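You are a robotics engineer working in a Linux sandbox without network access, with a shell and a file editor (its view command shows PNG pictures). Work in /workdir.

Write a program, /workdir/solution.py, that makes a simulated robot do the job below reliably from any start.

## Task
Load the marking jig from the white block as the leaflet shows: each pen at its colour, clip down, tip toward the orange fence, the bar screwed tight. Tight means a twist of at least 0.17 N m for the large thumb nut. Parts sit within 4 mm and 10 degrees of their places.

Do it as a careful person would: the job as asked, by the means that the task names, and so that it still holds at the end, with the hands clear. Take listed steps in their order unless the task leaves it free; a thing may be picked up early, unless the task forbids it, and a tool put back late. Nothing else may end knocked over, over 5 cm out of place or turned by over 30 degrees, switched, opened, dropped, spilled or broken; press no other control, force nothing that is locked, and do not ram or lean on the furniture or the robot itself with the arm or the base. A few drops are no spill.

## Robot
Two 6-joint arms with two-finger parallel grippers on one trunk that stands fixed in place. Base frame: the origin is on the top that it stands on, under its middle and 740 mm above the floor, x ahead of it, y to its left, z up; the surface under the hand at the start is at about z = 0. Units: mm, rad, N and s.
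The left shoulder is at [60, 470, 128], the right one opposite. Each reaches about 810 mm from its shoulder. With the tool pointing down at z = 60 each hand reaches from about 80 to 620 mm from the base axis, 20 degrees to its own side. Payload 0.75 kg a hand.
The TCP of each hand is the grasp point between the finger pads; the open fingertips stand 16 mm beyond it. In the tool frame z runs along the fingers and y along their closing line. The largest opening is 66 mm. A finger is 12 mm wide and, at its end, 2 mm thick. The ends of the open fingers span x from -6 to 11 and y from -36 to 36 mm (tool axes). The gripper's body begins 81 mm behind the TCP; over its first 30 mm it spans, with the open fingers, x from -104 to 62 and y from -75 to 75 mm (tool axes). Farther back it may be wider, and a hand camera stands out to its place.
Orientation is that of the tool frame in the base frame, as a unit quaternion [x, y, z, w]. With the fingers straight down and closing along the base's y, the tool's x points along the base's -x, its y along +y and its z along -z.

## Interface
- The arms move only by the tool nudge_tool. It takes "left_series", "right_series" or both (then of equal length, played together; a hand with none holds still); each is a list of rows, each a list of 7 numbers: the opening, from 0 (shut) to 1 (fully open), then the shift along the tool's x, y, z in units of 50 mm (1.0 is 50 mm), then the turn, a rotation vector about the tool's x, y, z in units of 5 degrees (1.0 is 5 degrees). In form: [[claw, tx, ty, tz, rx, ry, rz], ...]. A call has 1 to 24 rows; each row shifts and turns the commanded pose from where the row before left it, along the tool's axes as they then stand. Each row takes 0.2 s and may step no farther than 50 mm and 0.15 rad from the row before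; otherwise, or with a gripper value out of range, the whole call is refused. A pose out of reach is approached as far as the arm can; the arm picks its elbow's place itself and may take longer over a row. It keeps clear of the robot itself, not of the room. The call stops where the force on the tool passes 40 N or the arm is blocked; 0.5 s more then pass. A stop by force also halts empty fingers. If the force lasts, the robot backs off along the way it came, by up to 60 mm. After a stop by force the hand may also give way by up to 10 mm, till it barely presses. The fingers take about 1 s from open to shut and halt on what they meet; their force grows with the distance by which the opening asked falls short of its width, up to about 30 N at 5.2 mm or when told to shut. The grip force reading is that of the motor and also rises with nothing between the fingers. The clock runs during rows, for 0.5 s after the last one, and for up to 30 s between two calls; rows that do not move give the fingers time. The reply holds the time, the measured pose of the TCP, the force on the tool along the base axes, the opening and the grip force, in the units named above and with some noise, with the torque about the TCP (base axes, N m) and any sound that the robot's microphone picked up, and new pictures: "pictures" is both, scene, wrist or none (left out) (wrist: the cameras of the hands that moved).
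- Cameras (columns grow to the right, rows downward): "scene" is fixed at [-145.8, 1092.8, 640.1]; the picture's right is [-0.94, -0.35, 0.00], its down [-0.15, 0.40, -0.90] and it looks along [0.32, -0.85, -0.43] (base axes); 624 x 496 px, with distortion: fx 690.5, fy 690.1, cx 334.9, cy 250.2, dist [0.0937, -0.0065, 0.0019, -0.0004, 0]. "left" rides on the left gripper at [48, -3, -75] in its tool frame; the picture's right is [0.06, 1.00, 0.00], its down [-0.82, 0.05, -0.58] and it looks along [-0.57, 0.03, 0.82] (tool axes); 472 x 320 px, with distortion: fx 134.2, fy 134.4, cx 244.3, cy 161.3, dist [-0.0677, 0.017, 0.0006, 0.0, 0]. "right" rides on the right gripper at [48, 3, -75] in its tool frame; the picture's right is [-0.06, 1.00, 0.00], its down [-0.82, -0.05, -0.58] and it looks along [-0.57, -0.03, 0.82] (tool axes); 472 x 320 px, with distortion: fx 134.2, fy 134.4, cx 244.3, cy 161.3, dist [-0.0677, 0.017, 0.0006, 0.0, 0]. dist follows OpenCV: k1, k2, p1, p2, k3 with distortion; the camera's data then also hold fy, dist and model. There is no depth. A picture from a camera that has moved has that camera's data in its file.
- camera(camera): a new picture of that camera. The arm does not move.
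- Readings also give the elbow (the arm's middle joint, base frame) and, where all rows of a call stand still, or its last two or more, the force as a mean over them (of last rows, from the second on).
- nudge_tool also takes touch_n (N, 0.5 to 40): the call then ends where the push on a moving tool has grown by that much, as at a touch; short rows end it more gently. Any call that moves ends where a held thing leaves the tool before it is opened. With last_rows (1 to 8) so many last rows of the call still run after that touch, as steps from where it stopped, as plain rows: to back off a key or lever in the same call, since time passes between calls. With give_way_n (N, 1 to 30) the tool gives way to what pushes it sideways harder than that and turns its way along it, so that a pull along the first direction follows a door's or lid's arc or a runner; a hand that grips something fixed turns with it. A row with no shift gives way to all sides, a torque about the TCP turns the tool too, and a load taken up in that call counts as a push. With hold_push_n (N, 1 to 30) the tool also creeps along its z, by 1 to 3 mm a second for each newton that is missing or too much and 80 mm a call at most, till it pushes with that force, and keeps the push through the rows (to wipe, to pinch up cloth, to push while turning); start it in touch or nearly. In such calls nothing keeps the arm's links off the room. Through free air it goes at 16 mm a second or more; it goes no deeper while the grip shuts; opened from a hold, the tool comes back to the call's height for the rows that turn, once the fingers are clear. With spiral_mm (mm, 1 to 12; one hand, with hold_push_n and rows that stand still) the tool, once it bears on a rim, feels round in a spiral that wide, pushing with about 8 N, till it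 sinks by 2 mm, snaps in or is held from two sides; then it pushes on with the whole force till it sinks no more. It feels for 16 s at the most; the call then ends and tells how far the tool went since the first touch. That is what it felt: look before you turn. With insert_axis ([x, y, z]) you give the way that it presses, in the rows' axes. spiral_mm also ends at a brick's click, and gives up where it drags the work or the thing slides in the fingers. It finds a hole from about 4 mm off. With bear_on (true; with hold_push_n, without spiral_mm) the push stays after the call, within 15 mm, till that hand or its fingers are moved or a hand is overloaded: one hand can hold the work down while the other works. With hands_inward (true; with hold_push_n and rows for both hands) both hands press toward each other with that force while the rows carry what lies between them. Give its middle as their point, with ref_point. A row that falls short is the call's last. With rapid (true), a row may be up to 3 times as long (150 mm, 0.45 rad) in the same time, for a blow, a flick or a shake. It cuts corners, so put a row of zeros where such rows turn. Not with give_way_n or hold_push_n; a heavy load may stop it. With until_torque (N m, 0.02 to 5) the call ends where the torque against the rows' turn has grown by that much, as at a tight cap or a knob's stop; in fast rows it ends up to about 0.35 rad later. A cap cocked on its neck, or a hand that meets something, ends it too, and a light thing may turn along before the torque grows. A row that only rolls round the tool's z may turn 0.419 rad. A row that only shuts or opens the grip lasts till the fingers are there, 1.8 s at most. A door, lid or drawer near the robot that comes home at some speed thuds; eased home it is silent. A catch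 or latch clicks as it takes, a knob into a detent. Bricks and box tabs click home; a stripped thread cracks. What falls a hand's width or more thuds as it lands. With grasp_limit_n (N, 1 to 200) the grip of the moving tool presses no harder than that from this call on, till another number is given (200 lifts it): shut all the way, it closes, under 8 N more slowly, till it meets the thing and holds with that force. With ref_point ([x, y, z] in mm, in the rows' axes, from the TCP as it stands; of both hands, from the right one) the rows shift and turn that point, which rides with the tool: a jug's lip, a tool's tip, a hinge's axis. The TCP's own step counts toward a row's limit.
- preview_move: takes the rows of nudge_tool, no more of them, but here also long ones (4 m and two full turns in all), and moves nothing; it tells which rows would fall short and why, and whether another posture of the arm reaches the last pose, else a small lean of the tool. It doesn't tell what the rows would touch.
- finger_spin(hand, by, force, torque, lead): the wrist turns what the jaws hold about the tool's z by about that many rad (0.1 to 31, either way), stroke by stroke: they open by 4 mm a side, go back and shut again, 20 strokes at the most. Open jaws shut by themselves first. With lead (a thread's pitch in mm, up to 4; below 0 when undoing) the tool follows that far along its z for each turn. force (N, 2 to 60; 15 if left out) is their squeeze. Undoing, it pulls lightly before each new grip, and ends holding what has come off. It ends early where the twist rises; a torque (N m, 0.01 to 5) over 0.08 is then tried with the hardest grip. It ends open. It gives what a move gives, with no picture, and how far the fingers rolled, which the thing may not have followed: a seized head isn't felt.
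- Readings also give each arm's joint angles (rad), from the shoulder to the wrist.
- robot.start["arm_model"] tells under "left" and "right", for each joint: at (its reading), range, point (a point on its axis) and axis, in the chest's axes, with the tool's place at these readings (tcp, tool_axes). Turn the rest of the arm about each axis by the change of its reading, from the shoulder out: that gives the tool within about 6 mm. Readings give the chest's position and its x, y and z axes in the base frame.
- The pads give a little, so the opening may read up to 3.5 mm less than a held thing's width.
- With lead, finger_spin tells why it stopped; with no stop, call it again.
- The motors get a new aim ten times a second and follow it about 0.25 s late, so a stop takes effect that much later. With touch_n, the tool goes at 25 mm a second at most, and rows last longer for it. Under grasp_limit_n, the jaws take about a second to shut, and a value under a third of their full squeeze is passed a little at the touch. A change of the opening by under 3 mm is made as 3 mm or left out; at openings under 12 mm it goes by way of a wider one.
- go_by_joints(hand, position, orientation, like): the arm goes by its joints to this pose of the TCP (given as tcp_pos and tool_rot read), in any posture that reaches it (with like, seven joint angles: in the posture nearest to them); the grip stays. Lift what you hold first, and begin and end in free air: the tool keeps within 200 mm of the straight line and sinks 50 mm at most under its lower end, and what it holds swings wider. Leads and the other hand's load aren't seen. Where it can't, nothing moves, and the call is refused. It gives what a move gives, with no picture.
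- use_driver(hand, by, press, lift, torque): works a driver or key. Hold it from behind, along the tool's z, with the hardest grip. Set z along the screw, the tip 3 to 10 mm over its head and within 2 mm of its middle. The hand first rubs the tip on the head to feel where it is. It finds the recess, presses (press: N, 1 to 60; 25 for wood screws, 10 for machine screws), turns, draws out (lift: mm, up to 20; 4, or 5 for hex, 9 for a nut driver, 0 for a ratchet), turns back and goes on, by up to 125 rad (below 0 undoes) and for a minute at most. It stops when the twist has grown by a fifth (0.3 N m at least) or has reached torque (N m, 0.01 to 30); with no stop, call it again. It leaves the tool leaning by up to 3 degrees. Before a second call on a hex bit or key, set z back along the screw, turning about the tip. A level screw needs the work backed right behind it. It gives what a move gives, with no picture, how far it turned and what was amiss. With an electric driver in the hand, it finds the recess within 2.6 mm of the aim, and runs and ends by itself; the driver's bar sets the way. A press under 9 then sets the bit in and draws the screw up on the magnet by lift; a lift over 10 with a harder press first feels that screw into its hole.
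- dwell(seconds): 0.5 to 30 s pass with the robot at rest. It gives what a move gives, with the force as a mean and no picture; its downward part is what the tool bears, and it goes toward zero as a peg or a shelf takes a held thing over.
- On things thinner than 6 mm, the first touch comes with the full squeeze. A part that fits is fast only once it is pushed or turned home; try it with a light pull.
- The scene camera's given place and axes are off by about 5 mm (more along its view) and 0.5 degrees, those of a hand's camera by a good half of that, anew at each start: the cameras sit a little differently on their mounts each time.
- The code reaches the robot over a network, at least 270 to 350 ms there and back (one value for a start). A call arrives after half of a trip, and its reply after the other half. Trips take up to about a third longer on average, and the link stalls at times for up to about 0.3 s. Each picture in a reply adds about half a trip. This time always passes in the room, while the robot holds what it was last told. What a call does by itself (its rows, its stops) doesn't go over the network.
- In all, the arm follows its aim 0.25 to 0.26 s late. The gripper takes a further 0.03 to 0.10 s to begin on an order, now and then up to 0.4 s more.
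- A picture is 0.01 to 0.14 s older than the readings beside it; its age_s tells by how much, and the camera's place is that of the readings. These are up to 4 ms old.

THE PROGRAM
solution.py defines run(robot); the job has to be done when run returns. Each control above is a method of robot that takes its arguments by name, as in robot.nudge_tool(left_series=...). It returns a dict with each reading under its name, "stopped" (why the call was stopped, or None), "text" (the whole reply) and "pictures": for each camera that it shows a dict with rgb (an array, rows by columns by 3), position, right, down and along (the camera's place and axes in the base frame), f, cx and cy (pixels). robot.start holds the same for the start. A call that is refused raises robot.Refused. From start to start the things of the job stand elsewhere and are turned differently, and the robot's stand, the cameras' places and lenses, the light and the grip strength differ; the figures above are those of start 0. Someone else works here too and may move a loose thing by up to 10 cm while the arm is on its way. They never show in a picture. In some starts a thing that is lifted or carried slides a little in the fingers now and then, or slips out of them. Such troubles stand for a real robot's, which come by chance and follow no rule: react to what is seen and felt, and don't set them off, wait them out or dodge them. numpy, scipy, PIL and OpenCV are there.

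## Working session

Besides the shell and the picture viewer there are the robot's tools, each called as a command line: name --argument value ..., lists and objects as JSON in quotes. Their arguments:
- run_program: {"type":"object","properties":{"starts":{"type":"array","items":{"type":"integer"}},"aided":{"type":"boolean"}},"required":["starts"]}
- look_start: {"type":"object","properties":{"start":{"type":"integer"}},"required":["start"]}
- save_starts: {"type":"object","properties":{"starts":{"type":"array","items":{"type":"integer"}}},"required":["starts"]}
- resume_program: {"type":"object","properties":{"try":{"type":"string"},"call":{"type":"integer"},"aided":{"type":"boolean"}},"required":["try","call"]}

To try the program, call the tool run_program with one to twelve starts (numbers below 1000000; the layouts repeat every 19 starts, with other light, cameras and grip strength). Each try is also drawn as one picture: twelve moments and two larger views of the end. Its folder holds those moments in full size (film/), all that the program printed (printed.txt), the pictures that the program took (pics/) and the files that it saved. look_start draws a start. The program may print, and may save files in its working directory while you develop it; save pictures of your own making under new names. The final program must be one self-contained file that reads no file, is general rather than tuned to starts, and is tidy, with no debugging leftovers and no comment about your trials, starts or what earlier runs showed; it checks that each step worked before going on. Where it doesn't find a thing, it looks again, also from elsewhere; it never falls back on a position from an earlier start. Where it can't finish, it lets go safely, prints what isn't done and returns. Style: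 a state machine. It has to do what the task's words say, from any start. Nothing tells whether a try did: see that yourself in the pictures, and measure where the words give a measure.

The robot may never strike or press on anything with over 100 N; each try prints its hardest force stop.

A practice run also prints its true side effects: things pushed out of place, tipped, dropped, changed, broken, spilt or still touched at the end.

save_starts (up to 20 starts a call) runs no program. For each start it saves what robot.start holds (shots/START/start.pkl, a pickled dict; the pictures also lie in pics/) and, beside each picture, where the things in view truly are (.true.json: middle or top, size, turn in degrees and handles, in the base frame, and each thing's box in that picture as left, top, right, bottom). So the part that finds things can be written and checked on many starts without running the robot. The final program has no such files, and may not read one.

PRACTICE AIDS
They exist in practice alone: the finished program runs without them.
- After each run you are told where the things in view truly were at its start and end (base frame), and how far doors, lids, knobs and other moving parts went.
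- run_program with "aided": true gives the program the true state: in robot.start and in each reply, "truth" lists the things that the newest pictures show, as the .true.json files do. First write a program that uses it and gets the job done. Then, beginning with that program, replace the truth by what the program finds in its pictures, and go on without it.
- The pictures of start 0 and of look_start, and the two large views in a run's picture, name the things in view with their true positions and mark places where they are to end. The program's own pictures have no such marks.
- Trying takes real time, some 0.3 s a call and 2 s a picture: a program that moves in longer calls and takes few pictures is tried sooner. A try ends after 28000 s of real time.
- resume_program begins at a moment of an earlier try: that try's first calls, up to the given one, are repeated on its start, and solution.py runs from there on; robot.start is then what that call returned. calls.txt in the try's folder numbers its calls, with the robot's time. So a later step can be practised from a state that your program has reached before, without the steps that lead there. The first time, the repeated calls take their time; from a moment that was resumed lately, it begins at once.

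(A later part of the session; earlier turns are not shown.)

View /workdir/tmp/b.png

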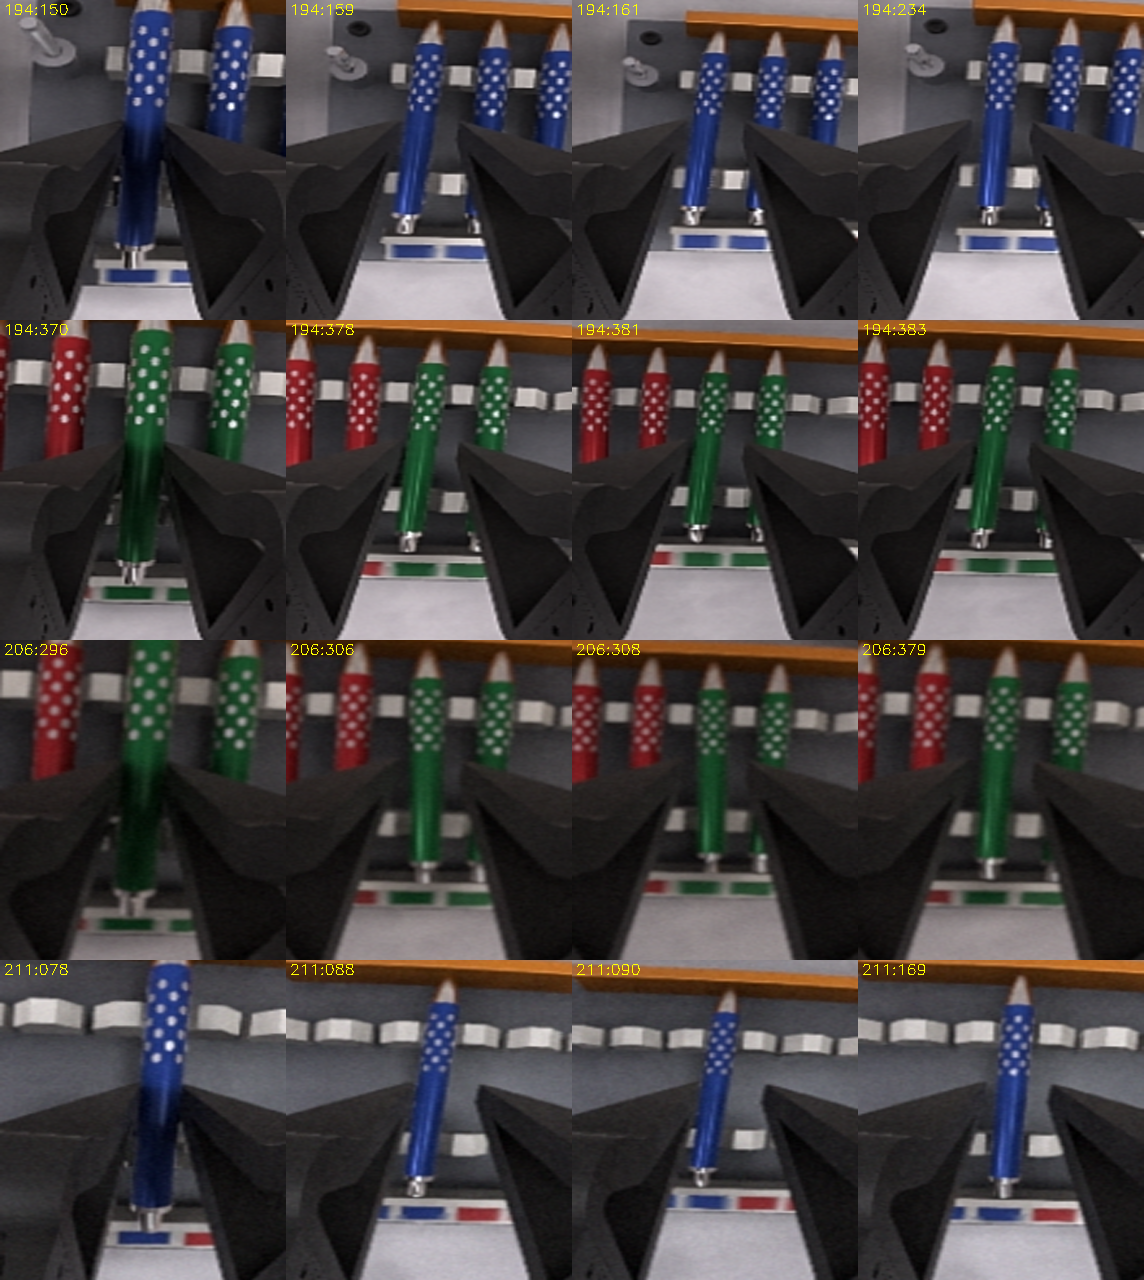

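```bash
cd /workdir; for i in $(seq 1 56); do [ -f tmp/c_047.png ] && break; sleep 10; done; cat tmp/sheets047.log; cmp solution.py old/final_046.py && cmp solution.py runs/047_start214/solution.py && echo same; grep -n "open(\|pickle\|imwrite\|truth\|import os\|import sys" solution.py | grep -v "arm.open\|self.open\|def open"; grep -n "print(" solution.py
```

```text
203 418_left.png 1
204 412_left.png 1
204 10; 203 10; 205 396_left.png 1
206 483_left.png 1
205 10; 206 10; 207 402_left.png 1
208 411_left.png 1
207 10; 208 10; 209 402_left.png 1
210 433_left.png 1
209 10; 210 10; same
1772:                print(f"{state.__name__}: {trouble}")
1885:                print(f"the {arm.load.kind} has slipped out of the {arm.side} hand")
1909:        print("The jig is loaded.")
1923:        print("Not done:", ", ".join(left) or "clearing the hands")
```

```bash
cd /workdir; for i in $(seq 1 56); do [ -f tmp/c_047.png ] && break; sleep 10; done; tail -4 tmp/sheets047.log; ls -la tmp/c_047.png tmp/t_047.png
```

```text
212 426_left.png 1
212 10; 211 10; 214 408_left.png 1
213 406_left.png 1
213 10; 214 10; -rw-r--r-- 1 agent agent 1316069 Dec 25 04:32 tmp/c_047.png
-rw-r--r-- 1 agent agent 1386242 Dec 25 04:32 tmp/t_047.png
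```

View /workdir/tmp/t_047.png

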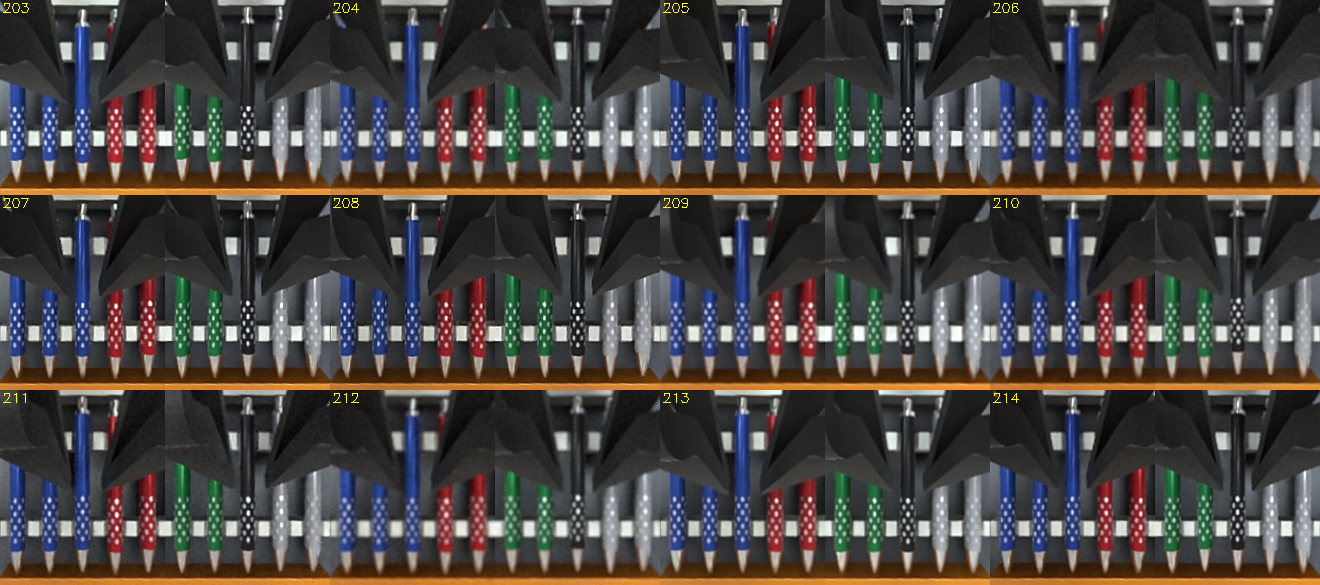

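View /workdir/tmp/c_047.png

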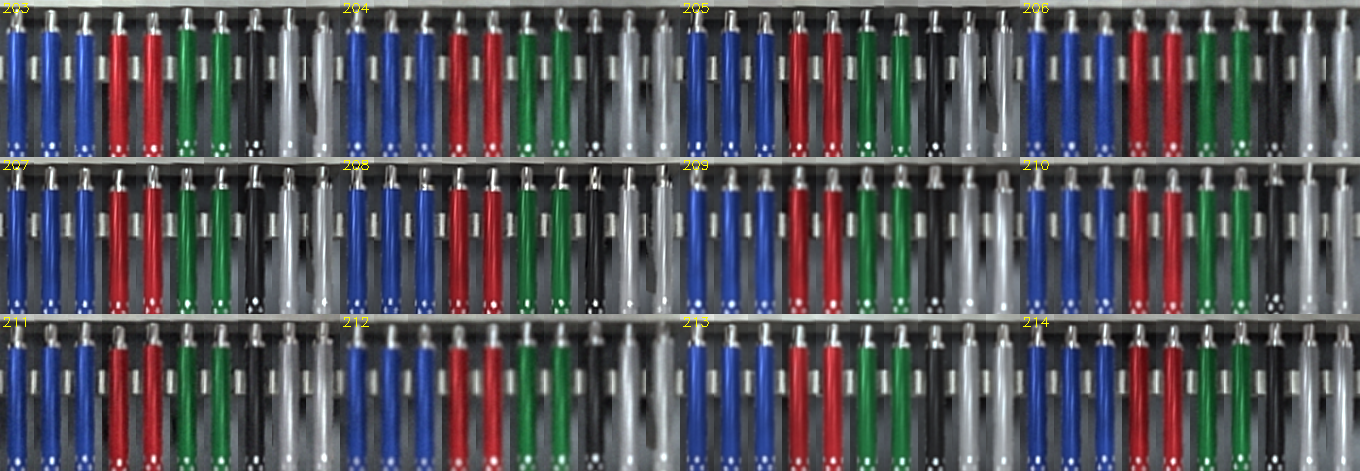

